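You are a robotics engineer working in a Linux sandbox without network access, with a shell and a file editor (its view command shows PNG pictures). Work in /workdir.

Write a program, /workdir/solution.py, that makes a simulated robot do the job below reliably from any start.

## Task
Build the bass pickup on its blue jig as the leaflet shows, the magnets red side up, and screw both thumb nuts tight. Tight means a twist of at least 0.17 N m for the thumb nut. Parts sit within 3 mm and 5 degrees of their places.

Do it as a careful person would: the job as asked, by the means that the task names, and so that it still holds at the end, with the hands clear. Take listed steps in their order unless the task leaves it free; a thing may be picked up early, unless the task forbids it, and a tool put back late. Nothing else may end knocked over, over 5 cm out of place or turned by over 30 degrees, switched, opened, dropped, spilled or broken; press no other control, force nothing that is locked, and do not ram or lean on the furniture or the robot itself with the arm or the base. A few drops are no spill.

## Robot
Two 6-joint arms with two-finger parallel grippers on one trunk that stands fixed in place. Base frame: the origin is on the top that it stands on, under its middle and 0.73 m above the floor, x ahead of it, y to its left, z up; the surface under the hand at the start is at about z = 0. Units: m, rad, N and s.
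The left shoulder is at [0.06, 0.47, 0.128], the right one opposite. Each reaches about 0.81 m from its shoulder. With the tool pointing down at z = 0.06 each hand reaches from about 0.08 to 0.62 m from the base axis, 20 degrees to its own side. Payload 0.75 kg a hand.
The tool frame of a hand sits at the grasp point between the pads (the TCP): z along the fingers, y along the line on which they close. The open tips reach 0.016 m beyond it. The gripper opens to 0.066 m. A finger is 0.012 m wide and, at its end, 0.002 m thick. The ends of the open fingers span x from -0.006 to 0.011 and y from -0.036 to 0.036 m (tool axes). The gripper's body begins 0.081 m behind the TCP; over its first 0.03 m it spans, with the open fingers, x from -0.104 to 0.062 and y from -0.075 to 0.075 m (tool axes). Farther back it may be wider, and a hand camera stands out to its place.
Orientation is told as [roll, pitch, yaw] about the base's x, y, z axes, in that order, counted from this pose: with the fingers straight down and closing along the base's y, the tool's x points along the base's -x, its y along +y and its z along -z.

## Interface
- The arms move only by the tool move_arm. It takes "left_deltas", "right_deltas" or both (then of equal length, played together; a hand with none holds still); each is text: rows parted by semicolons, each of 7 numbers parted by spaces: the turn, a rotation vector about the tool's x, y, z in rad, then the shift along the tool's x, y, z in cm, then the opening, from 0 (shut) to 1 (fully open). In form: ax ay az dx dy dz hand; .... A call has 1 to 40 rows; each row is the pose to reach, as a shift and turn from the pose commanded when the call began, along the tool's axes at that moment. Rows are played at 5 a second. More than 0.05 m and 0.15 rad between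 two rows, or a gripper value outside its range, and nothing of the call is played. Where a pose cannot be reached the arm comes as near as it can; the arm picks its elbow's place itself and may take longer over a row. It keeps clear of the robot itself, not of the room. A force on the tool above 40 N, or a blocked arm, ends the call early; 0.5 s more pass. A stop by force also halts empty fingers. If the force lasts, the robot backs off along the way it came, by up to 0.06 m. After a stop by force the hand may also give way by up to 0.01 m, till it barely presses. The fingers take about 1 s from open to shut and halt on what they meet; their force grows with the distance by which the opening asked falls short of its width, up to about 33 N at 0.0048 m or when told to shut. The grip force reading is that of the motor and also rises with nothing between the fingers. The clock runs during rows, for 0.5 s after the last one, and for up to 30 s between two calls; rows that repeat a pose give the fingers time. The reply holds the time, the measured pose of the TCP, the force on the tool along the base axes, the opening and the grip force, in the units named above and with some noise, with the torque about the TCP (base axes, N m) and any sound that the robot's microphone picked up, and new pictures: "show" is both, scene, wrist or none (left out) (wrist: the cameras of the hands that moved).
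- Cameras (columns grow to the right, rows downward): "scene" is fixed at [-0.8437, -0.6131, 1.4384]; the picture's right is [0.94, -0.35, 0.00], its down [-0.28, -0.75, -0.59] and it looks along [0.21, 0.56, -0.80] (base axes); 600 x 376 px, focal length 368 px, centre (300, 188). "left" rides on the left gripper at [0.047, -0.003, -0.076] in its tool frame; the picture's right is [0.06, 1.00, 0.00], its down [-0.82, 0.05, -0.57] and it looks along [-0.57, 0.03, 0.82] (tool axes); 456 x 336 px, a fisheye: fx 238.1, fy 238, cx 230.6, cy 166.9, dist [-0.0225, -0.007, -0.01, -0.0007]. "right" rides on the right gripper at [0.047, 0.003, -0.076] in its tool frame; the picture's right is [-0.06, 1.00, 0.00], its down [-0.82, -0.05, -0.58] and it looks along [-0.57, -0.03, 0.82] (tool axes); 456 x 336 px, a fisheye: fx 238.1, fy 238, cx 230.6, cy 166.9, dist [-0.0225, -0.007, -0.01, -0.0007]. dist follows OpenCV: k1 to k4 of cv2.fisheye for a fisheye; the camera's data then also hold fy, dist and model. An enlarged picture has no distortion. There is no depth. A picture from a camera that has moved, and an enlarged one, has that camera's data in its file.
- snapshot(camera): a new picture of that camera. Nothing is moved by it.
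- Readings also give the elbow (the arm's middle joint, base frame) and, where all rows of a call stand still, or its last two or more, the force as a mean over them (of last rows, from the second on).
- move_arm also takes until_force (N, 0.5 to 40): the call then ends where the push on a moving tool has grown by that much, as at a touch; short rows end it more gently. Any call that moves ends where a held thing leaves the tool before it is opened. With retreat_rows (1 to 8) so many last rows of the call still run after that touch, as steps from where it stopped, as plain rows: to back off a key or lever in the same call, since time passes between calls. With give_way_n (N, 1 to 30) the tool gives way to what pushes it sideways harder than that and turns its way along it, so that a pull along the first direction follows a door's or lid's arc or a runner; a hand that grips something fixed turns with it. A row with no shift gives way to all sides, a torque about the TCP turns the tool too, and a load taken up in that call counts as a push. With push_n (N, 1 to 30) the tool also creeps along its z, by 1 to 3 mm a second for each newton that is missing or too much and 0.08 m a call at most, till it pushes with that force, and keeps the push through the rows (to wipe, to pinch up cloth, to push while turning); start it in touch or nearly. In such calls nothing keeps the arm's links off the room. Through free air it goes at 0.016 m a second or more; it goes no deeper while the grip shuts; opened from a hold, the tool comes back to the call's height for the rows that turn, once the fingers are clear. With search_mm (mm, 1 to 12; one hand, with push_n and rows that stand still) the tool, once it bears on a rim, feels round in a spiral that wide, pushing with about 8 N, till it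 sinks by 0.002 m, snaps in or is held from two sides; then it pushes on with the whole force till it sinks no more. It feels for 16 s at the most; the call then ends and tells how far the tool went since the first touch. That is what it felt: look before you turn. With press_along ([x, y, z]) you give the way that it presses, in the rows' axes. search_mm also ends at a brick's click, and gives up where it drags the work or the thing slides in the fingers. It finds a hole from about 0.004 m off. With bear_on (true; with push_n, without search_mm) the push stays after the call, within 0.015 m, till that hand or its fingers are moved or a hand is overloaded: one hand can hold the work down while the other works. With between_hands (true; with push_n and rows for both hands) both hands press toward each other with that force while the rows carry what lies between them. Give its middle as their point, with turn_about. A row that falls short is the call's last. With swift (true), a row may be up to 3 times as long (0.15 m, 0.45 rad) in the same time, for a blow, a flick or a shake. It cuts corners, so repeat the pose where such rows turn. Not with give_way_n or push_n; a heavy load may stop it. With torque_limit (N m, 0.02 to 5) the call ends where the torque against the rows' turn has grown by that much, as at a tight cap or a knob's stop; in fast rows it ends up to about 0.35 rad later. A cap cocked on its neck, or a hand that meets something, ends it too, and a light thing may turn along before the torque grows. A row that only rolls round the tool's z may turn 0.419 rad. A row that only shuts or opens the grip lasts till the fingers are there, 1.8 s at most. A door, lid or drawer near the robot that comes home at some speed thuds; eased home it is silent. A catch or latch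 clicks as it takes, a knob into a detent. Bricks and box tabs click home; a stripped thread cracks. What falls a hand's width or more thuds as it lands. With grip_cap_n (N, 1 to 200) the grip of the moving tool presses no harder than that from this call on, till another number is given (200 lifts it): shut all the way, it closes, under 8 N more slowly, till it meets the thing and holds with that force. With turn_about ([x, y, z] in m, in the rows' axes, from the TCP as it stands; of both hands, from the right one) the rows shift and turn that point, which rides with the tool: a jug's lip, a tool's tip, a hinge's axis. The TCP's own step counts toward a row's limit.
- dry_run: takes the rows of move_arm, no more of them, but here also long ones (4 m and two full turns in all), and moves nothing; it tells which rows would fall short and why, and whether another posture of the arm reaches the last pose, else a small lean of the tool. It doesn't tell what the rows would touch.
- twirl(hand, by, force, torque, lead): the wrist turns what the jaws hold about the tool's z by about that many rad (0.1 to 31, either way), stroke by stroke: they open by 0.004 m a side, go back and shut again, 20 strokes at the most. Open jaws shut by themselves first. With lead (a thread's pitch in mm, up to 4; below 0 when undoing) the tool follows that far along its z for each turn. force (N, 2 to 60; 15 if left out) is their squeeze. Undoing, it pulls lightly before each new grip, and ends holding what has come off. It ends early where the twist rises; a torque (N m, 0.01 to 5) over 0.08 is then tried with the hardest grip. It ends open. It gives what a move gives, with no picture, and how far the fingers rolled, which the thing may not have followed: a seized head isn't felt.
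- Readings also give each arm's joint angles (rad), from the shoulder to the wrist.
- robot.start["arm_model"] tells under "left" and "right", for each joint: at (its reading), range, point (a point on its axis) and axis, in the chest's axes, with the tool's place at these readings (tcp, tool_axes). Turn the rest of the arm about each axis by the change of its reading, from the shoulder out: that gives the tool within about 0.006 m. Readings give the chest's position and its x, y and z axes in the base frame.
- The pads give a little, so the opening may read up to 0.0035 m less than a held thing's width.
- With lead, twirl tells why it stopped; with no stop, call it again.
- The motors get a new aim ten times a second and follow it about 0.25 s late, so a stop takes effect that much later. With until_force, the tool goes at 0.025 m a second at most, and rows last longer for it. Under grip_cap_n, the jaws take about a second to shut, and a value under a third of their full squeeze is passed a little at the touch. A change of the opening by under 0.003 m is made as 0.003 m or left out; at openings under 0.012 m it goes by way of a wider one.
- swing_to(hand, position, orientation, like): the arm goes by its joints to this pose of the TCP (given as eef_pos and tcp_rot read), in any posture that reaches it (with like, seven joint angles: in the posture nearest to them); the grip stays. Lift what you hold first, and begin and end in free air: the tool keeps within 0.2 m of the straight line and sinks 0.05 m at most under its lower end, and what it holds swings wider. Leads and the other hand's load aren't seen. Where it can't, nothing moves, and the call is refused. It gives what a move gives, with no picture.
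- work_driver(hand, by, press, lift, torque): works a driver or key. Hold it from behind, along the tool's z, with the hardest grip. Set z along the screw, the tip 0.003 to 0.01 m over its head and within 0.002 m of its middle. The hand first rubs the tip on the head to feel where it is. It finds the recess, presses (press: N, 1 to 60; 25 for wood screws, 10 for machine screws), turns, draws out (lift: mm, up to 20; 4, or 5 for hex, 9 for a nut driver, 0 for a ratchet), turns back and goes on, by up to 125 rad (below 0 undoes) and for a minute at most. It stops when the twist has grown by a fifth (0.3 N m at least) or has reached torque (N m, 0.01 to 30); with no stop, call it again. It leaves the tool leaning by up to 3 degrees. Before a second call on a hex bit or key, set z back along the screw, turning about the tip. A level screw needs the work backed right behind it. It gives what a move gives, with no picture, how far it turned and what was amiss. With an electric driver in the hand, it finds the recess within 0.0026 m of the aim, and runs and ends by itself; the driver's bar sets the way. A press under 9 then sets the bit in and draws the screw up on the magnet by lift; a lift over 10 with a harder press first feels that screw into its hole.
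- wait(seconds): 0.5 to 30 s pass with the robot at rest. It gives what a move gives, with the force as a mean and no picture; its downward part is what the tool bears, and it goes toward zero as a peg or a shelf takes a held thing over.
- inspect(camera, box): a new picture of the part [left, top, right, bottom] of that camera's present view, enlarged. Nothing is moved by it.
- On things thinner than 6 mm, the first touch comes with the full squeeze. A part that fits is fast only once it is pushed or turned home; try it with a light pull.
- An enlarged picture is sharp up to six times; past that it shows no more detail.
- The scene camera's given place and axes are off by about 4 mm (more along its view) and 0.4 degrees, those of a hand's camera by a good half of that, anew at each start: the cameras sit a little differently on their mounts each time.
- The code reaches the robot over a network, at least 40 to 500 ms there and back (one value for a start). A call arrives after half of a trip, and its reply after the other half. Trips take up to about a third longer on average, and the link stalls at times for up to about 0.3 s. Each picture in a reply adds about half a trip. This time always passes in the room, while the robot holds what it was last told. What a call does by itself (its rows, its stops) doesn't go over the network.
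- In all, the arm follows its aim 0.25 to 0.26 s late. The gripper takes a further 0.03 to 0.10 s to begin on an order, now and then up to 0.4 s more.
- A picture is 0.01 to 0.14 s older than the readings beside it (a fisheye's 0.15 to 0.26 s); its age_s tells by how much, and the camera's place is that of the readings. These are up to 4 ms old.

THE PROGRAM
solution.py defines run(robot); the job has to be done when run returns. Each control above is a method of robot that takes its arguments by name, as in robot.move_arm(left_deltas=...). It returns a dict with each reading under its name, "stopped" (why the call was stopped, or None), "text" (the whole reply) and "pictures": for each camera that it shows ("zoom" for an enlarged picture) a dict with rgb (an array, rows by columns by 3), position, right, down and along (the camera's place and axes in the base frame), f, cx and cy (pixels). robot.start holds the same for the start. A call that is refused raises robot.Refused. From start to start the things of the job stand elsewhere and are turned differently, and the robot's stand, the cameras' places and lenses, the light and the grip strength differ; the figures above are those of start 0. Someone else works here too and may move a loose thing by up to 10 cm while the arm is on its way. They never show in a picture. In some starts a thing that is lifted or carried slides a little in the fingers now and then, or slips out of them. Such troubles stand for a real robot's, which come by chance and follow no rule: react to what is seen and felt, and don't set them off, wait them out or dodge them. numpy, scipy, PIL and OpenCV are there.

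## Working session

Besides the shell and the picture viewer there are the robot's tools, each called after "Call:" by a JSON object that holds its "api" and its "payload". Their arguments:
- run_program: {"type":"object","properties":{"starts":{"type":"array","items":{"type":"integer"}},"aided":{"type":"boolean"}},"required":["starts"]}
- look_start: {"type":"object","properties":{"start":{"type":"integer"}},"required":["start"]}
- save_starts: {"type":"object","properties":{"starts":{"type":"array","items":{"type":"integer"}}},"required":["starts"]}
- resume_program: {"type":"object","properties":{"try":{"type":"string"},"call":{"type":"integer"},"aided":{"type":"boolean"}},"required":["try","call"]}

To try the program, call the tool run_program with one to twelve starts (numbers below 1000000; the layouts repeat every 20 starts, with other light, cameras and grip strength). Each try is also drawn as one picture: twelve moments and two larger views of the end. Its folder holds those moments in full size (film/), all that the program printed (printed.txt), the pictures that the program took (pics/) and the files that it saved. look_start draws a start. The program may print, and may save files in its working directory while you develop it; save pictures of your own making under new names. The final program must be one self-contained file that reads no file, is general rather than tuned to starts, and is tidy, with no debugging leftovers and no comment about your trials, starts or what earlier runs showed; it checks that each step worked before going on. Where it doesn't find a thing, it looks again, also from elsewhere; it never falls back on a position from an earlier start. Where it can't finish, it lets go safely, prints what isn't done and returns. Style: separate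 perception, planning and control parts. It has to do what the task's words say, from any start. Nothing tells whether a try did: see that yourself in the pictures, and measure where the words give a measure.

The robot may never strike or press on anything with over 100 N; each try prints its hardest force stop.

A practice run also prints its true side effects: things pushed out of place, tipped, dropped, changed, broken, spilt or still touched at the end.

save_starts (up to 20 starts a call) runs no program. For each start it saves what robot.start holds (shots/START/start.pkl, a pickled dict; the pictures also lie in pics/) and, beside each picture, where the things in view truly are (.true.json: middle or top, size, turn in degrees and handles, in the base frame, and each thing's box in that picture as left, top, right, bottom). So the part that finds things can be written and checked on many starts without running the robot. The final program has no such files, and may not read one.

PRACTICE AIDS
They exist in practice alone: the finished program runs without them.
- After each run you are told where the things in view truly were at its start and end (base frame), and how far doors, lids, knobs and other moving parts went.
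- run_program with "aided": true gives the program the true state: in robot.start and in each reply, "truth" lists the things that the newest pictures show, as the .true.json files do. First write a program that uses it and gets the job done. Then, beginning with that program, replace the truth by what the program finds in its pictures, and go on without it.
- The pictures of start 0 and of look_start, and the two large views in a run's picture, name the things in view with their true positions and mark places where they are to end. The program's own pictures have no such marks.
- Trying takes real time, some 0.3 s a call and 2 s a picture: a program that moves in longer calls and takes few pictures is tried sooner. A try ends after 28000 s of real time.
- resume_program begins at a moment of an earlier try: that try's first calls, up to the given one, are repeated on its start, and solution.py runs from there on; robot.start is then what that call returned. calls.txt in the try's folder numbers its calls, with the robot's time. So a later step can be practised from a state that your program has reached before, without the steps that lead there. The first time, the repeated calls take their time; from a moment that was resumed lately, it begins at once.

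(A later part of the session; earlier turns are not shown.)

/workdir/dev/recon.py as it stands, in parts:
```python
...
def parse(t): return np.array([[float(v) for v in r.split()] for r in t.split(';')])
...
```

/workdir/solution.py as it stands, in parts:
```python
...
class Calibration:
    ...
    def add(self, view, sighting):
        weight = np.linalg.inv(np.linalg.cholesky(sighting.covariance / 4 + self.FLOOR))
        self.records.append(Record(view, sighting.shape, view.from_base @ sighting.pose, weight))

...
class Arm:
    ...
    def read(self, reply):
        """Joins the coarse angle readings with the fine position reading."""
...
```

```bash
cd /workdir; cat src/60_scout.py
```

```text
# ======================================================================================
# Finding things with the hand cameras
# ======================================================================================

class Failure(Exception):
    """The job cannot go on."""


class Scout:
    """Calibrates the arms and keeps the bench's list of things up to date."""

    SURVEY_BOX = (130, 0, 330, 170)
    FINGER_BOX = (150, 100, 310, 240)
    # Views for the calibration: distance, and yaw and pitch of the left hand (the right one mirrors it).
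    LANDMARK_VIEWS = ((0.2, 0, 0.3), (0.21, 1.3, 0), (0.26, -0.6, -0.3), (0.18, -1.57, 0), (0.26, -1.57, 0.35), (0.2, -2.9, 0))
    JIG_VIEWS = ((0.22, -2.6, 0), (0.2, -1.57, -0.15), (0.22, -0.6, -0.3))
    LIKELY, CLEAR, SURE = 0.38, 0.45, 0.55      # scores of sightings
    STAGGERS = (0.05, -0.05, 0.0)               # by how much the stations shift when a survey is repeated

    def __init__(self, crew):
        self.crew, self.bench, self.planner = crew, crew.bench, crew.planner
        self.letdowns = []
        self.surveys = Counter()

    # ---- calibration ----

    def calibrate(self):
        """Each arm views its fingers, a flat landmark on its side and the jig from several postures."""
        calibration = Calibration(list(self.crew.arms))
        for arm, landmark in zip(self.crew.arms.values(), (FRAME, HOLDER)):
            self._view_landmark(calibration, arm, landmark, self.LANDMARK_VIEWS)
            view = arm.photograph(self.FINGER_BOX)
            calibration.add(view, acquire(view, fingers(view.width), view.tool, 8 * MM))
            self._view_landmark(calibration, arm, JIG, self.JIG_VIEWS)
        self.bench.place_jig(calibration.places[JIG])
        self.bench.fixed = [Thing(HOLDER, calibration.places[HOLDER])]
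        say("calibrated", [(s.name, m[:3, 3] * 1e3) for s, m in calibration.places.items()], [k.errors * 1e3 for k in self.crew.arms])  # dev

    def _view_landmark(self, calibration, arm, shape, stances):
        """Adds the views to the calibration; starts over if they do not agree, as when the thing was moved."""
        side = np.sign(arm.linkage.shoulder[1])
        for x, y in ((0.3, 0.0), (0.36, 0.06), (0.26, -0.06), (0.33, 0.12)):
            kept = len(calibration.records)
            known = shape in calibration.places
            if not known:
                m = self._spot(arm, shape, (x, side * (y + (0.06 if shape is JIG else 0.21))))
                if m is None:
                    continue
                calibration.places[shape] = m
            for distance, yaw, pitch in stances:
                m = calibration.places[shape]
                if self.crew.travel(arm, self.planner.viewpoint(arm.linkage, m[:3, 3], distance, side * yaw, pitch), 0.04):
                    view = arm.look_at(carry(m, shape.corners), 22 * MM)
                    found = self._fit_landmark(view, shape, m)
                    say(" landmark", shape.name, round(found.score, 2), difference(m, found.pose) * 1e3); show(view, found)  # dev
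                    if found.score > 0.3:
                        calibration.add(view, found)
                        calibration.solve()
            if calibration.agreeing(kept) > len(stances) / 2:
                return
            del calibration.records[kept:]
            if not known:
                del calibration.places[shape]
        raise Failure("the %s was not found" % shape.name)

    def _spot(self, arm, shape, place):
        """A landmark's rough pose, from one wide picture around the place; None if it does not show."""
        self.crew.travel(arm, self.planner.viewpoint(arm.linkage, np.r_[place, BOARD_TOP], 0.29, 0, row=85), 0.04)
        view = arm.photograph((100, 0, 360, 190))
        foot = np.r_[place, TOPS[shape] + shape.lowest(np.eye(4))]
        rough = search([view], shape, foot - (0.12, 0.14, 0), foot + (0.12, 0.14, 0), 4)
        found = max((self._fit_landmark(view, shape, level(s.pose)) for s in rough), key=lambda s: s.score, default=None)
        say(" spot", shape.name, [round(s.score, 2) for s in rough], found.score, found.pose[:3, 3] * 1e3); show(view, found)  # dev
        if found is None or found.score < 0.3:
            return None
        return raised(level(found.pose), TOPS[shape] - found.pose[2, 3])

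    def find_jig(self, arm):
        """Finds the jig anew, in case it has been pushed or moved."""
        m = self._spot(arm, JIG, self.bench.jig[:2, 3])
        if m is not None:
            self.bench.place_jig(m)

    @staticmethod
    def _fit_landmark(view, shape, m):
        """Fits a level landmark, trying several distances since the camera's height is not yet known."""
        starts = [shift(*share * (view.eye - m[:3, 3])) @ m for share in (0, -0.05, 0.05)]
        spread = np.r_[[0.02] * 3, [0.02 if shape is JIG else 0.1] * 3]
        return max((acquire(view, shape, start, 35 * MM, 0.14, spread=spread) for start in starts), key=lambda s: s.score)

    # ---- surveys ----

    def _views_of(self, stations, distance):
        """A picture from each station: a point on the board and the yaw to look at it with."""
        views = []
        for target, yaw in stations:
            target = np.r_[target, BOARD_TOP]
            nearest = self.crew.arm_for(target)
            for arm in sorted(self.crew.arms.values(), key=lambda arm: arm is not nearest):
                if self.crew.travel(arm, self.planner.viewpoint(arm.linkage, target, distance, yaw, row=85), arm.FULL_WIDTH):
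                    views.append(arm.photograph(self.SURVEY_BOX))
                    break
        return views

    def survey(self, shapes, stagger=0.0, height=21 * MM):
        """Looks over the whole bench for the parts of these shapes that are not accounted for."""
        x, y = self.bench.board[:2, 3]
        columns = y + stagger + np.array([-0.35, -0.19, -0.03, 0.13, 0.29])
        stations = []
        for side in (columns[columns < 0], columns[columns >= 0][::-1]):
            facing = -np.sign(side[0]) * 3.0
            rows = [(x + dx + stagger / 3, column) for k, column in enumerate(side) for dx in (-0.08, 0.07)[::(-1) ** k]]
            stations += [(target, 0.0) for target in rows] + [(target, facing) for target in rows[::-1]]
        views = self._views_of(stations, 0.29)
        self._take_stock(views, shapes, np.array([0.08, y - 0.47, 0]), np.array([x + 0.2, y + 0.42, height]))
        if not self.bench.free_spots:
            self.bench.free_spots = free_spots(views, self.bench.board)

    def search_around(self, shape, place, span, height=21 * MM):
        """Looks for a part near a place, from all round."""
        side = -np.sign(self.crew.arm_for(place).linkage.shoulder[1])
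        views = self._views_of([(place[:2], side * yaw) for yaw in (-1.4, 0, 1.5, 3.0)], 0.15 + 1.2 * span)
        self._take_stock(views, [shape], np.r_[place[:2] - span, 0], np.r_[place[:2] + span, height])

    def _take_stock(self, views, shapes, low, high):
        for shape in shapes:
            for lies in [[lie] for lie in shape.lies] if shape is POLE else [shape.lies]:
                missing = (sum(seat.shape is shape and seat not in self.bench.built for seat in SEATS)
                           - sum(self.trust(part) > self.SURE for part in self._listed(shape)))
                if missing > 0 and views:
                    self._add_best(views, shape, lies, missing, low, high)

    def _add_best(self, views, shape, lies, missing, low, high):
        for view in views:
            view.others = self.bench.things()
        sightings = sorted(search(views, shape, low, high, 10 + 5 * missing, lies, self.bench.admits), key=self.trust, reverse=True)
        say(" stock", shape.name, [(round(self.trust(s), 2), *np.round(s.middle * 1e3).astype(int).tolist()) for s in sightings[:missing + 2]])  # dev
        for found in sightings:
            if missing and found.score > self.LIKELY and self.bench.admits(found):
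                found.pose = self.bench.grounded(shape, shape.squared(right_way_up(views, found).pose, 8 * DEG))
                self.bench.loose.append(found)
                missing -= 1

    def _listed(self, shape):
        return [part for part in self.bench.loose if part.shape is shape]

    def trust(self, part):
        """A part's score, less what earlier failures at that place take off."""
        return part.score - 0.2 * sum(other.shape is part.shape and np.linalg.norm(other.middle - part.middle) < 6 * MM
                                      for other in self.letdowns)

    def candidates(self, shape):
        """The loose parts of a shape, after a survey if there is no likely one. Of those that are sure, the tilted
        and the ones near the trunk come first, as the later seats allow fewer grasps."""
        if all(self.trust(part) < self.LIKELY for part in self._listed(shape)) and self.surveys[shape] < len(self.STAGGERS):
            self.survey([shape], self.STAGGERS[self.surveys[shape]], self.bench.safe_height())
            self.surveys[shape] += 1
        return sorted(self._listed(shape),
                      key=lambda part: (-min(self.trust(part), self.SURE), part.middle[0] + abs(part.pose[2, 2])))

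    def doubt(self, part):
        self.letdowns.append(Thing(part.shape, part.pose))

    def look_again(self, part):
        """Strikes a part that is not as listed; one that was surely there is looked for around its place."""
        self.bench.loose.remove(part)
        was_sure = self.trust(part) > self.SURE
        self.doubt(part)
        if was_sure:
            self.search_around(part.shape, part.middle, 0.11, max(21 * MM, part.middle[2]))

    # ---- close looks ----

    def sight_part(self, arm, part, m):
        """A loose part as the hand sees it from close by, or None if it is not there."""
        shape = part.shape
        view = arm.look_at(carry(m, shape.corners), 8 * MM)
        view.others = self.bench.things(but=part)
        swing = 0.0 if shape.is_round and abs(m[2, 2]) > 0.9 else 0.07

        def attempt(tip):
            start = shape.turned(m, tip)
            return acquire(view, shape, start, 7 * MM, swing, spread=spread_at(start, 6 * MM, 3 * MM, 0.08, 0.1), blur=3.0)

        found = attempt(np.eye(4))
        if found.score < 0.8 and shape.tips:
            found = max([found, *map(attempt, shape.tips)], key=Sighting.support)
        flat = shape.squared(found.pose)
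        if flat is not found.pose:
            found = fit([view], shape, flat, spread_at(flat, 2 * MM, 2 * MM, 0.006, 0.05), 0.6 * MM)
        if shape.doubles:
            found = right_way_up([view], found)
        say("  sight", shape.name, round(found.score, 2), found.count, difference(m, found.pose) * 1e3); show(view, found)  # dev
        return found if found.score > self.CLEAR and found.count > 20 else None

    def sight_jig(self, view, seat, jig, screens, span):
        """The jig, judged by the part that guides this seat; it keeps the given pose if that does not show."""
        shape, offset = (JIG, np.eye(4)) if seat.guide is None else (seat.guide.shape, seat.guide.offset)
        view.others = self.bench.stack(jig, but=[seat.guide]) + screens
        spread = spread_at(jig, span, min(span / 2, 2.5 * MM), 0.005, 3 * max(span, 5 * MM))
        found = acquire(view, shape, jig @ offset, span, 12 * (span - 5 * MM) * (span > 5 * MM), spread=spread)
        say("  stack", shape.name, round(found.score, 2), found.count, difference(jig @ offset, found.pose) * 1e3)  # dev
        self.last = found  # dev
        return Thing(JIG, found.pose @ inverse(offset) if found.score > self.LIKELY else jig, found.score)

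    def sight_held(self, view, load, span, screens):
        """The part in the hand, in the tool's frame; it keeps the given pose if it does not show."""
        view.others = screens
        m, axes = view.tool @ load.pose, load.pose[:3, :3] ** 2
        spread = np.sqrt(np.r_[np.square([span, 0.5 * MM, span]) @ axes, np.square([0.03, 30 * span, 0.03]) @ axes])
        found = acquire(view, load.shape, m, span, 60 * span, view.tool[:3, 1], spread)
        say("  held", load.shape.name, round(found.score, 2), found.count, difference(m, found.pose) * 1e3)  # dev
        self.last_held = found  # dev
        return Thing(load.shape, inverse(view.tool) @ found.pose if found.score > self.LIKELY else load.pose, found.score)

    def sight_fit(self, arm, seat, jig, span):
        """The jig and the held part in one picture, so that the arm's own errors drop out."""
        corners = carry(arm.tool @ arm.load.pose, seat.shape.corners)
        view = arm.look_at(np.vstack([corners, self._surroundings(seat, jig)]), 3 * MM + span)
        load = self.sight_held(view, arm.load, span, self.bench.stack(jig))
        found = self.sight_jig(view, seat, jig, [Thing(seat.shape, view.tool @ load.pose)], span)
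        show(view, self.last, self.last_held)  # dev
        return found, load

    @staticmethod
    def _surroundings(seat, jig):
        """What a picture has to show for the seat's guide to be found in it."""
        if seat.guide is None:
            return carry(jig, JIG.corners[JIG.corners[:, 0] * seat.offset[0, 3] >= 0])
        return carry(jig @ seat.offset, block(max(25 * MM, seat.shape.radius), 14 * MM, 0, -3 * MM))

    def sight_nut(self, arm, m):
        """The nut on its stud; it keeps the pose that it was last seen at if it does not show."""
        view = arm.look_at(carry(m, NUT.corners), 8 * MM)
        view.others = [thing for thing in self.bench.stack() if thing.shape is not NUT]
        spread = spread_at(m, 2 * MM, 3 * MM, 0.01, 0.015)
        found = max((acquire(view, NUT, raised(m, rise * MM), 3 * MM, spread=spread) for rise in (1, -1.5)), key=Sighting.support)
        say("  nut", round(found.score, 2), found.count, (found.pose - m)[:3, 3] * 1e3, "in tool", (inverse(arm.tool) @ found.pose)[:3, 3] * 1e3); show(view, found)  # dev
        return level(found.pose) if found.score > self.LIKELY else m

    # ---- checks of what has been built ----

    def check(self, arm, seats, jig):
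        """Checks that the seats hold their parts, from more sides where in doubt. A seat that does not
        counts as empty again, and its part is looked for."""
        seen = {seat: [] for seat in seats}
        for yaw in (None, 0.0, 1.57, -1.57, 0.8):
            if yaw is not None:
                middle = carry(jig, np.mean([seat.offset[:3, 3] for seat in seats], axis=0))
                self.crew.travel(arm, self.planner.viewpoint(arm.linkage, middle, 0.15, yaw), arm.FULL_WIDTH)
            view = arm.look_at(np.vstack([self._surroundings(seat, jig) for seat in seats]), 6 * MM)
            for seat in seats:
                seen[seat].append(self._sight_seated(view, seat, jig))
            seats = [seat for seat in seats if not self._bear_out(seen[seat], seat)]
            if not seats:
                return
        for seat in seats:
            self.bench.built.remove(seat)
        for seat in seats:
            best = max(seen[seat], key=Sighting.support)
            if best.score > self.SURE and best.pose[2, 3] > 0:
                self.bench.loose.append(replace(best, pose=self.bench.jig @ seat.offset @ best.pose))
            else:
                self.search_around(seat.shape, carry(jig, seat.offset[:3, 3]), 0.07, self.bench.safe_height())

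    def _sight_seated(self, view, seat, jig):
        """What shows in a seat or over it, with its pose in the seat's frame."""
        jig = self.sight_jig(view, seat, jig, [], 3 * MM).pose
        m = jig @ seat.offset
        view.others = self.bench.stack(jig, but=[seat])
        spread = spread_at(m, 0.6 * MM, 3 * MM, 0.03, 0.015)
        fits = [fit([view], seat.shape, raised(m, rise), spread, 1.2 * MM) for rise in np.arange(0, seat.entry + 2 * MM, 2 * MM)]
        found = fits[0] if fits[0].score > 0.8 else max(fits, key=Sighting.support)
        if seat.shape is MAGNET and redness([view], found.pose) <= 0:
            found.score = 0.0
        say("  seated", seat.shape.name, round(found.score, 2), found.count, difference(m, found.pose) * 1e3, SEATS.index(seat)); show(view, self.last, found)  # dev
        return replace(found, pose=inverse(m) @ found.pose)

    def _bear_out(self, sightings, seat):
        """Whether one good sighting or two fair ones show a part at home in its seat."""
        scores = [found.score for found in sightings
                  if found.count > 12 and np.hypot(*found.pose[:2, 3]) < 2.5 * MM and tilt(found.pose) < 3 * DEG
                  and abs(found.pose[2, 3]) < min(2.2 * MM, 0.4 * seat.entry)]
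        return sum(2 if score > 0.7 else score > self.SURE for score in scores) >= 2
```

```bash
cd /workdir; cat src/40_plan.py
```

```text
# ======================================================================================
# Planning
# ======================================================================================

STANDOFF = 30 * MM      # how far the hand stays back from a part to look at it
LIFT = 20 * MM          # how far a part rises straight before the arm swings
HOVER = 9 * MM          # how high a part is held over its guide for the first look
LET_GO = 5 * MM         # by how much the fingers open to let go


class Bench:
    """What stands where: the jig, other fixed things, loose parts and parts already built in."""

    def __init__(self):
        self.jig = None
        self.board = None       # where the jig stood at first: the board and the leaflet are known from there
        self.fixed, self.loose, self.built = [], [], []
        self.free_spots = []

    def stack(self, jig=None, but=()):
        """The jig and the parts on it, but for those in the given seats (None: the jig)."""
        jig = self.jig if jig is None else jig
        return [Thing(JIG, jig) if seat is None else Thing(seat.shape, jig @ seat.offset)
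                for seat in [None] + self.built if seat not in but and jig is not None]

    def things(self, but=None):
        return self.stack() + self.fixed + [thing for thing in self.loose if thing is not but]

    def ground(self, points):
        """Height of the board or table under the points; beside the board, other things may lie."""
        along, back, _ = carry(inverse(self.board), points).T
        return np.where(np.abs(along) > 0.40, 0.07, np.where(back > -0.151, BOARD_TOP, 0.0))

    def headroom(self, thing):
        """The gap to the ground, the leaflet's stand behind the jig and the robot's trunk."""
        points = carry(thing.pose, thing.shape.skin)
        if self.board is None:
            return points[:, 2].min() - JIG_TOP
        along, back, _ = carry(inverse(self.board), points).T
        leaflet = np.maximum(0.85 * (0.19 + 0.63 * (points[:, 2] - BOARD_TOP) - back), np.abs(along) - 0.22)
        return min((points[:, 2] - self.ground(points)).min(), leaflet.min(), points[:, 0].min() - 0.03)

    def elbowroom(self, thing, but=None):
        return min([clearance(thing, other) for other in self.things(but)], default=1.0)

    def room(self, thing, but=None):
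        return min(self.headroom(thing), self.elbowroom(thing, but))

    def admits(self, thing):
        """Whether a thing could be at its pose, given the cameras' error."""
        off_the_edge = Thing(thing.shape, shift(x=-8 * MM) @ thing.pose)
        return self.headroom(off_the_edge) > -7 * MM and self.elbowroom(thing) > -2.5 * MM

    def place_jig(self, m):
        """Stands the jig on the board at about this pose, its y axis away from the robot."""
        self.jig = raised(level(m if m[0, 1] > 0 else m @ rot_z(np.pi)), JIG_TOP - m[2, 3])
        self.board = self.jig if self.board is None else self.board

    def grounded(self, shape, m):
        """The pose m, standing on the ground if it is within the cameras' error of it."""
        corners = carry(m, shape.corners)
        height = (corners[:, 2] - self.ground(corners)).min()
        return raised(m, -height) if -4 * MM < height < 3 * MM else m

    def lift_for(self, part):
        """How far a part has to rise to be free of what it touches."""
        tops = [other.shape.highest(other.pose) for other in self.things(part) if clearance(part, other) < 3 * MM]
        return max([LIFT] + [top + 5 * MM - part.shape.lowest(part.pose) for top in tops])

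    def safe_height(self):
        return max([thing.shape.highest(thing.pose) for thing in self.things()], default=0.1) + 15 * MM


@dataclass(eq=False)
class Grasp:
    """The tool's pose in a part's frame, and the part's width between the fingers."""
    tool: np.ndarray
    width: float
    cost: float


def pinches(across, width, point, reach, cost=0.0, offset=FINGERTIP[0], leans=range(0, 360, 9)):
    """Grasps whose fingers reach past a point in a part (all in mm). They close along the part's y axis,
    turned about its x axis by the angle across."""
    closing, down = carry(rot_x(across * DEG), [(0, 1, 0), (0, 0, -1)])
    grasps = []
    for sign, lean in itertools.product((1, -1), leans):
        along = carry(turn(closing * lean * DEG), down)
        axes = np.c_[np.cross(sign * closing, along), sign * closing, along]
        tool = pose(axes, np.array(point) * MM) @ shift(-offset, 0, reach * MM - FINGERTIP[2])
        grasps.append(Grasp(tool, width * MM, cost))
    return grasps


ASLANT, FROM_BELOW = range(-45, 46, 9), range(153, 208, 9)
TWIRLING_GRASP = pinches(0, 23.6, (0, 0, -4.75), 3.25, offset=0, leans=[0])[0]

# Grasps that a part is built in with.
GRASPS = {
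    PLATE: pinches(0, 50, (0, 0, 0), 3.5, leans=ASLANT) + pinches(0, 50, (0, 0, 0), 1, 2, leans=ASLANT),
    FRAME: pinches(0, 50, (0, 0, -4), 2.5, leans=ASLANT) + pinches(0, 50, (0, 0, -3), 1, 1, leans=ASLANT),
    MAGNET: pinches(0, 8, (0, 0, -2), 2.2, leans=ASLANT),
    COIL: pinches(0, 22, (0, 0, -6), 4, leans=ASLANT) + pinches(0, 22, (0, 0, -0.75), 1.9, 1, leans=(0, -9, 9)),
    POLE: pinches(0, 9.5, (0, 0, -4.5), 3.5, leans=ASLANT) + pinches(0, 9.5, (0, 0, -6), 1.8, 1, leans=range(-54, 55, 6)),
    COVER: pinches(0, 50.8, (0, 0, -6), 5, leans=ASLANT),
    NUT: [TWIRLING_GRASP],
}

# Further grasps, which only serve to turn a part over or to bring it out into the open.
MAKESHIFTS = {
    MAGNET: pinches(0, 8, (10, 0, -4), 1.5, 1) + pinches(90, 8, (10, 0, -4), 1.5, 1),
    COIL: (pinches(0, 22, (27, 0, -7), 4, 1.5) + pinches(90, 14, (19, 0, -7), 3, 1.5)
           + pinches(0, 22, (0, 0, -7), 4, 1.5, leans=FROM_BELOW)
           + pinches(90, 14, (0, 5, -7), 3, 2, leans=FROM_BELOW) + pinches(90, 14, (0, -5, -7), 3, 2, leans=ASLANT)
           + [grasp for across in (10, -10) for grasp in pinches(across, 23.5, (0, 0, -7), 3, 3, leans=(-9, 0, 9, 171, 180, 189))]
           + [grasp for across in (33, -33, 42, -42) for grasp in pinches(across, 26, (0, 0, -7), 3, 4, leans=ASLANT)]),
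    POLE: pinches(0, 9.5, (0, 0, -6), 1.8, 1, leans=range(60, 91, 6)) + pinches(0, 9.5, (0, 0, -6), 1.8, 1, leans=range(-90, -59, 6)),
    COVER: pinches(0, 50.8, (0, 0, -8), 3, 1) + pinches(0, 50.8, (30, 0, -8), 3, 1.5),
    NUT: pinches(0, 23.6, (0, 0, -4.75), 3.25, 0.3) + pinches(0, 23.6, (0, 0, -6), 0.5, 1.5),
}


@dataclass
class Stance:
    """A part's pose when it is taken or let go, the fingers' opening there, and how far it then sinks."""
    cost: float
    pose: np.ndarray
    opening: float
    drop: float = 0.0


@dataclass
class Move:
    """A way to carry a part: to a seat, or (without one) to a spot where it can be taken anew."""
    cost: float
    linkage: Linkage
    grasp: Grasp
    pick: Stance
    place: Stance
    seat: Seat = None


def awkwardness(linkage, tools):
    """A cost for leaning the hand and stretching the arm, for each of the tool poses."""
    lean = np.arccos(np.clip(-tools[:, 2, 2], -1, 1))
    wrists = tools[:, :3, 3] - (linkage.hand + LIFT) * tools[:, :3, 2] - linkage.shoulder
    stretch = np.linalg.norm(wrists, axis=1) / (linkage.upper + linkage.fore)
    swing = np.abs(np.arctan2(wrists[:, 1], wrists[:, 0]))
    cost = (lean / 0.5) ** 2 + (tools[:, 2, 1] / 0.4) ** 2 + (np.maximum(stretch - 0.95, 0) / 0.04) ** 2
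    return np.where((lean < 64 * DEG) & (stretch < 1) & (swing < linkage.MOST_SWING + 0.08), cost, np.inf)


def turns_needed(shape, m):
    """How many quarter turns between the fingers it takes to bring a part upright."""
    along, _, up = m[2, :3]
    if (abs(up) if shape.two_faced else up) > 0.7:
        return 0
    return 1 if (up > -0.7 if shape.is_round else abs(along) > 0.7) else 2


def next_lies(shape, m):
    """The attitudes to put a part down in, on its way to upright."""
    return rolls(0) if turns_needed(shape, m) < 2 else [rot_y(np.pi / 2), rot_y(-np.pi / 2)]


class Planner:
    """Chooses the arm, the grasp and the postures for each move."""

    THINKING_TIME = 12.0

    def __init__(self, bench, linkages):
        self.bench, self.linkages = bench, linkages
        self.random = np.random.default_rng(0)
        self.unrest = 0.0       # grows with failures, so that other ways get tried
        self.deadline = 0.0

    def plan(self, part, seat):
        """The part's move to its seat; failing that, to a spot where it is nearer to upright, or just has more room."""
        self.deadline = time.process_time() + self.THINKING_TIME
        return (self._to_seat(part, part.pose, seat)
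                or self._to_spot(part, seat, next_lies(part.shape, part.pose))
                or self._to_spot(part, seat, [pose(part.shape.twins(part.pose)[0, :3, :3])]))

    def _cheapest(self, bounds, evaluate, patience):
        """Evaluates options in the order of their least possible cost, till no better one is likely."""
        outcomes = []
        for index in np.argsort(bounds):
            least = min((outcome.cost for outcome in outcomes), default=np.inf)
            if bounds[index] >= least - 0.05 or len(outcomes) == patience or time.process_time() > self.deadline:
                break
            outcomes += filter(None, [evaluate(index, bounds[index])])
        return min(outcomes, key=lambda outcome: outcome.cost, default=None)

    def _to_seat(self, part, m, seat, patience=5):
        goals = seat.shape.twins(self.bench.jig @ seat.offset)
        move = self._best_move(part, m, GRASPS[part.shape], goals, 0.0, partial(self._over_seat, part, seat), patience)
        return move and replace(move, seat=seat)

    def _to_spot(self, part, seat, lies):
        shape = part.shape
        grasps = GRASPS[shape] + MAKESHIFTS.get(shape, [])
        spots = [spot for spot in self.bench.free_spots if self.bench.elbowroom(Thing(POLE, shift(*spot, 37 * MM)), part) > 18 * MM]

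        def stands(places, attitudes):
            return np.array([self._standing(shape, spot, yaw, lie)
                             for spot in places for yaw in np.arange(12) * 30 * DEG for lie in attitudes])

        def has_sequel(m):
            if turns_needed(shape, m) == 0:
                return self._to_seat(part, m, seat, 1)
            goals = stands([carry(m, shape.middle)[:2]], next_lies(shape, m))
            return self._best_move(part, m, grasps, goals, 0.0, partial(self._over_spot, part, lambda m: True), 1)

        if not spots:
            return None
        goals = stands(spots, lies)
        costs = 4 * np.linalg.norm(goals[:, :2, 3] - carry(self.bench.jig, (0, -0.08, 0))[:2], axis=1)
        return self._best_move(part, part.pose, grasps, goals, costs, partial(self._over_spot, part, has_sequel), 1)

    def _standing(self, shape, spot, yaw, lie):
        m = shift(*spot) @ rot_z(yaw) @ lie @ shift(*-shape.middle)
        return raised(m, BOARD_TOP - shape.lowest(m))

    def _best_move(self, part, m, grasps, goals, goal_costs, over_goal, patience):
        starts = part.shape.twins(m)
        ways = [(linkage, grasp, self._stirred(awkwardness(linkage, starts @ grasp.tool)),
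                 self._stirred(awkwardness(linkage, goals @ grasp.tool) + goal_costs))
                for linkage in self.linkages for grasp in grasps]

        def evaluate(index, bound):
            linkage, grasp, picks, places = ways[index]
            pick = self._cheapest(picks, lambda k, cost: self._over_part(part, linkage, grasp, starts[k], cost), 2 * patience)
            place = pick and self._cheapest(places, lambda k, cost: over_goal(linkage, grasp, goals[k], cost), patience)
            return place and Move(bound - picks.min() - places.min() + pick.cost + place.cost, linkage, grasp, pick, place)

        bounds = np.array([grasp.cost + picks.min() + places.min() for _, grasp, picks, places in ways])
        return self._cheapest(self._stirred(bounds), evaluate, patience)

    def _stirred(self, costs):
        return costs + self.random.uniform(0, 0.02 + self.unrest, len(costs))

    def _reaches(self, linkage, tool, rise, part=None):
        """Whether the hand can be at this pose, draw back from it and rise from it, with some play."""
        for m in (tool @ shift(z=-STANDOFF - 5 * MM), raised(tool, rise + 5 * MM), tool):
            q = linkage.joints_for(m)
            if q is None or (np.abs(q - linkage.limits.mean(axis=1)) > np.ptp(linkage.limits, axis=1) / 2 - linkage.PLAY).any():
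                return False
        return self.bench.room(Thing(HAND, tool), part) > 8 * MM

    def _finger_room(self, tool, widths, part=None):
        return min(self.bench.elbowroom(Thing(fingers(width), tool), part) for width in widths)

    def _over_part(self, part, linkage, grasp, m, cost):
        tool = m @ grasp.tool
        if self.bench.headroom(Thing(fingers(grasp.width + 8 * MM), tool)) < 0.2 * MM:
            return None
        if not self._reaches(linkage, tool, LIFT, part):
            return None
        stances = []
        for margin in (7 * MM, 4.5 * MM, 2.5 * MM):
            opening = grasp.width + 2 * margin
            room = self._finger_room(tool, (grasp.width, opening), part)
            if room > 0.5 * MM:
                stances.append(Stance(cost + (7 * MM - margin) / (5 * MM) + max(0, 4 * MM - room) / (2 * MM), m, opening))
            if room > 4 * MM:
                break
        return min(stances, key=lambda stance: stance.cost, default=None)

    def _over_seat(self, part, seat, linkage, grasp, m, cost):
        tool = m @ grasp.tool
        if not self._reaches(linkage, tool, seat.entry + HOVER, part):
            return None
        drop = 0.0
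        while drop <= seat.entry - seat.catch:
            lack = 0.5 * MM - self._finger_room(raised(tool, drop), (grasp.width, grasp.width + LET_GO), part)
            if lack <= 0:
                wide = grasp.width + 2.4 * LET_GO
                roomy = self._finger_room(raised(tool, drop), [wide], part) > 0.4 * MM
                return Stance(cost + 0.5 * drop / seat.entry, m, wide if roomy else grasp.width + LET_GO, drop)
            drop += max(lack, 0.2 * MM)
        return None

    def _over_spot(self, part, has_sequel, linkage, grasp, m, cost):
        tool, opening = m @ grasp.tool, grasp.width + 2 * LET_GO
        hand, there = Thing(fingers(opening), tool), Thing(part.shape, m)
        fits = (self.bench.headroom(hand) > 0.5 * MM and self.bench.elbowroom(there, part) > 12 * MM
                and self._reaches(linkage, tool, LIFT, part) and self.bench.elbowroom(hand, part) > 5 * MM)
        return Stance(cost, m, opening) if fits and has_sequel(m) else None

    def viewpoint(self, linkage, target, distance, yaw, pitch=0.0, row=130):
        """A posture that shows the target on this row of the picture; the hand leans if it has to."""
        slope = (row - 167) / 238
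        axes = rot_z(yaw) @ rot_y(pitch) @ pose(TOOL_DOWN)
        tool = shift(*-carry(axes @ linkage.true_mount(), distance * np.array([0, np.sin(slope), np.cos(slope)]))) @ axes
        inward = unit((linkage.shoulder - target) * (1, 1, 0))
        for lean, way in itertools.product(np.arange(0, 0.7, 0.12), (inward, (1, 0, 0), -inward)):
            m = shift(*target) @ turn(lean * np.cross(UP, way)) @ tool
            q = linkage.joints_for(m)
            if q is not None and min(self.bench.room(Thing(shape, m)) for shape in (HAND, fingers(0.066))) > 12 * MM:
                return q
        return None

    def route(self, linkage, start, end, load=None):
        """Postures from start to end that keep the hand and its load above everything."""
        bodies = [Thing(HAND, np.eye(4)), Thing(fingers(0.066 if load is None else 0.05), np.eye(4))] + [load] * bool(load)
        height = self.bench.safe_height()

        def lack(q):
            placed = [Thing(body.shape, linkage.true_tool(q) @ body.pose) for body in bodies]
            return max(height - min(thing.shape.lowest(thing.pose) for thing in placed), 10 * MM - self.bench.headroom(placed[0]))

        def lifted(q):
            for _ in range(4):
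                missing = min(lack(q), 0.08)
                if missing < 2 * MM:
                    break
                upright = linkage.joints_for(raised(linkage.true_tool(q), missing))
                q = q - np.eye(6)[1] * missing / 0.5 if upright is None else upright
            return q

        if np.abs(end - start).max() < 0.08:
            return [end]
        count = 2 + int(np.abs(end - start).max() / 0.25)
        return [lifted(q) for q in np.linspace(lifted(start), lifted(end), count)] + [end]
```

```bash
cd /workdir; python3 build.py limit=6000; tail -qn1 runs/01[3-9]*/dev.txt runs/02*/dev.txt; cat > dev/lint.py <<'E'
import ast,sys,builtins,symtable
f=sys.argv[1] if sys.argv[1:] else '/workdir/solution.py'
src=open(f).read();top=symtable.symtable(src,f,'exec')
G={s.get_name() for s in top.get_symbols() if s.is_assigned() or s.is_imported() or s.is_namespace()}|set(dir(builtins))
def walk(t):
    for s in t.get_symbols():
        if s.is_global() and s.is_referenced() and s.get_name() not in G: print('undefined',s.get_name(),'in',t.get_name(),t.get_lineno())
        if t.get_type()=='function' and s.is_local() and not s.is_referenced() and not s.is_parameter() and s.get_name()!='_' and not any(s.get_name() in [x.get_name() for x in c.get_symbols()] for c in t.get_children()): print('unused local',s.get_name(),t.get_name(),t.get_lineno())
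    for c in t.get_children(): walk(c)
walk(top)
tree=ast.parse(src);names=set();attrs=set();defs={};stores=set()
for n in ast.walk(tree):
    if isinstance(n,ast.Name) and isinstance(n.ctx,ast.Load): names.add(n.id)
    if isinstance(n,ast.Attribute): (attrs if isinstance(n.ctx,ast.Load) else stores).add(n.attr)
    if isinstance(n,(ast.FunctionDef,ast.ClassDef)): defs[n.name]=n.lineno
for g in sorted(G-set(dir(builtins))):
    if g not in names and g!='run': print('unused global',g)
for d,l in defs.items():
    if d not in names|attrs and not d.startswith('__') and d!='run': print('unused def',d,l)
for s in stores-attrs: print('unused attr',s)
import re
cls={n.id for c in ast.walk(tree) if isinstance(c,ast.ClassDef) for st in c.body for n in ast.walk(st) if isinstance(st,(ast.Assign,ast.AnnAssign)) and isinstance(n,ast.Name) and isinstance(n.ctx,ast.Store)}
for c in cls-attrs-names: print('unused class attr',c)
import numpy,cv2,itertools,time
from scipy.spatial.transform import Rotation
known=set(defs)|stores|cls
for o in (numpy,numpy.ndarray,numpy.linalg,cv2,itertools,time,list,dict,set,str,Rotation,numpy.random.Generator,numpy.random): known|=set(dir(o))
print('unknown attrs',sorted(attrs-known))
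print('long lines',[i+1 for i,l in enumerate(src.split('\n')) if len(l)>130][:60])
E
python3 build.py final; python3 dev/lint.py; python3 build.py limit=6000; cat dev/sm.py
```

```text
[372 714s] real 1036 s, cpu 66 s
[413 780s] real 1769 s, cpu 750 s
[336 670s] real 1292 s, cpu 418 s
[123 279s] real 429 s, cpu 56 s
[116 258s] real 396 s, cpu 58 s
[159 363s] real 566 s, cpu 59 s
[315 714s] real 1627 s, cpu 57 s
[129 363s] real 680 s, cpu 42 s
[69 157s] real 240 s, cpu 38 s
[430 844s] real 1394 s, cpu 65 s
[293 583s]   seated pole piece 0.40 74 [0.1 0.4 19.7 -7.2 1.6 -0.0]
[293 583s] real 888 s, cpu 58 s
[526 1078s] real 639 s, cpu 5 s, 257 MB
[461 1116s] real 680 s, cpu 2 s, 120 MB
[543 1053s] real 797 s, cpu 3 s, 130 MB
[675 1263s] real 2032 s, cpu 5 s, 147 MB
unused local spins twins 233
unused local most _stencil 717
unused local errors misses 938
unused local places misses 938
unused local mark _spaced 1387
unused local swing straight 1407
unused local lead dip 1449
unused local refusal ease 1462
unused local facing survey 1637
unused local side search_around 1651
unused local spread _sight_seated 1790
unknown attrs ['Refused', 'equations', 'inspect', 'move_arm', 'simplices', 'snapshot', 'start', 'swing_to', 'x']
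long lines [538, 832, 1070, 1155, 1382, 1668, 1847, 2169]
"""sm.py RUN [from_call [to_call]]: one line per move"""
import sys,glob,re
d=glob.glob('/workdir/runs/'+sys.argv[1]+'*')[0];lo=int(sys.argv[2]) if len(sys.argv)>2 else 0;hi=int(sys.argv[3]) if len(sys.argv)>3 else 1e9
out=''
for l in open(d+'/dev.txt'):
    m=re.match(r'\[(\d+) (\d+)s\]\s+(.*)',l)
    if not m: out+='\n'+l.rstrip()[:150];continue
    n,t,s=int(m[1]),m[2],m[3];w=s.replace('[',' ').replace(']',' ').replace('(',' ').replace(')',' ').split()
    if not lo<=n<=hi: continue
    nums=[x for x in w if re.match(r'-?\d',x)]
    if w[0]=='MOVE': out+='\n%d %ss %s#%s %s%s c%s L%.0f/%.0f:'%(n,t,w[w.index(nums[0])-1],nums[0],'L' if 'left' in w else 'R',' SPOT' if 'SPOT' in w else '',nums[4],float(nums[5]),float(nums[6]))
    elif w[0]=='sight': out+=' see%s(%s %s %s)'%(nums[0],*nums[2:5])
    elif w[0]=='settle': out+=' s%s%s'%(w[1],'' if w[2]=='True' else '!(%s %s %s)'%tuple(nums[1:4]))
    elif w[0]=='gripped': out+=' G%s'%nums[0][:-1]
    elif w[0]=='held': out+=' h%s'%nums[0][1:]+('(%s %s %s %s)'%(nums[2],nums[4],nums[5],nums[6]) if max(abs(float(x)) for x in nums[2:5])>1.5 or max(abs(float(x)) for x in nums[5:7])>40 else '')
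    elif w[0]=='stack': out+=' k%s'%nums[0][1:]+('(%s %s %s)'%tuple(nums[2:5]) if max(abs(float(x)) for x in nums[2:5])>2 else '')
    elif w[0]=='in':
        x=' in%.1f/%.1f'%(float(nums[0]),float(nums[1]))
        if not out.endswith(x): out+=x
    elif w[0]=='felt': out+=' FELT(%s %s %s)'%tuple(nums[:3])
    elif w[0]=='seated': out+=' =%s(%s %s %s)'%(nums[0],*nums[2:5])
    elif w[0]=='STOP': out+='' if 'sank' in s else ' STOP<'+s[5:70]+'>'
    elif w[0] in('landmark','spot','calibrated','===') or (w[0]=='stock' and n<100 and lo==0 and '-v' not in sys.argv): pass
    else: out+=' {'+s[:150]+'}'
print(out)
```

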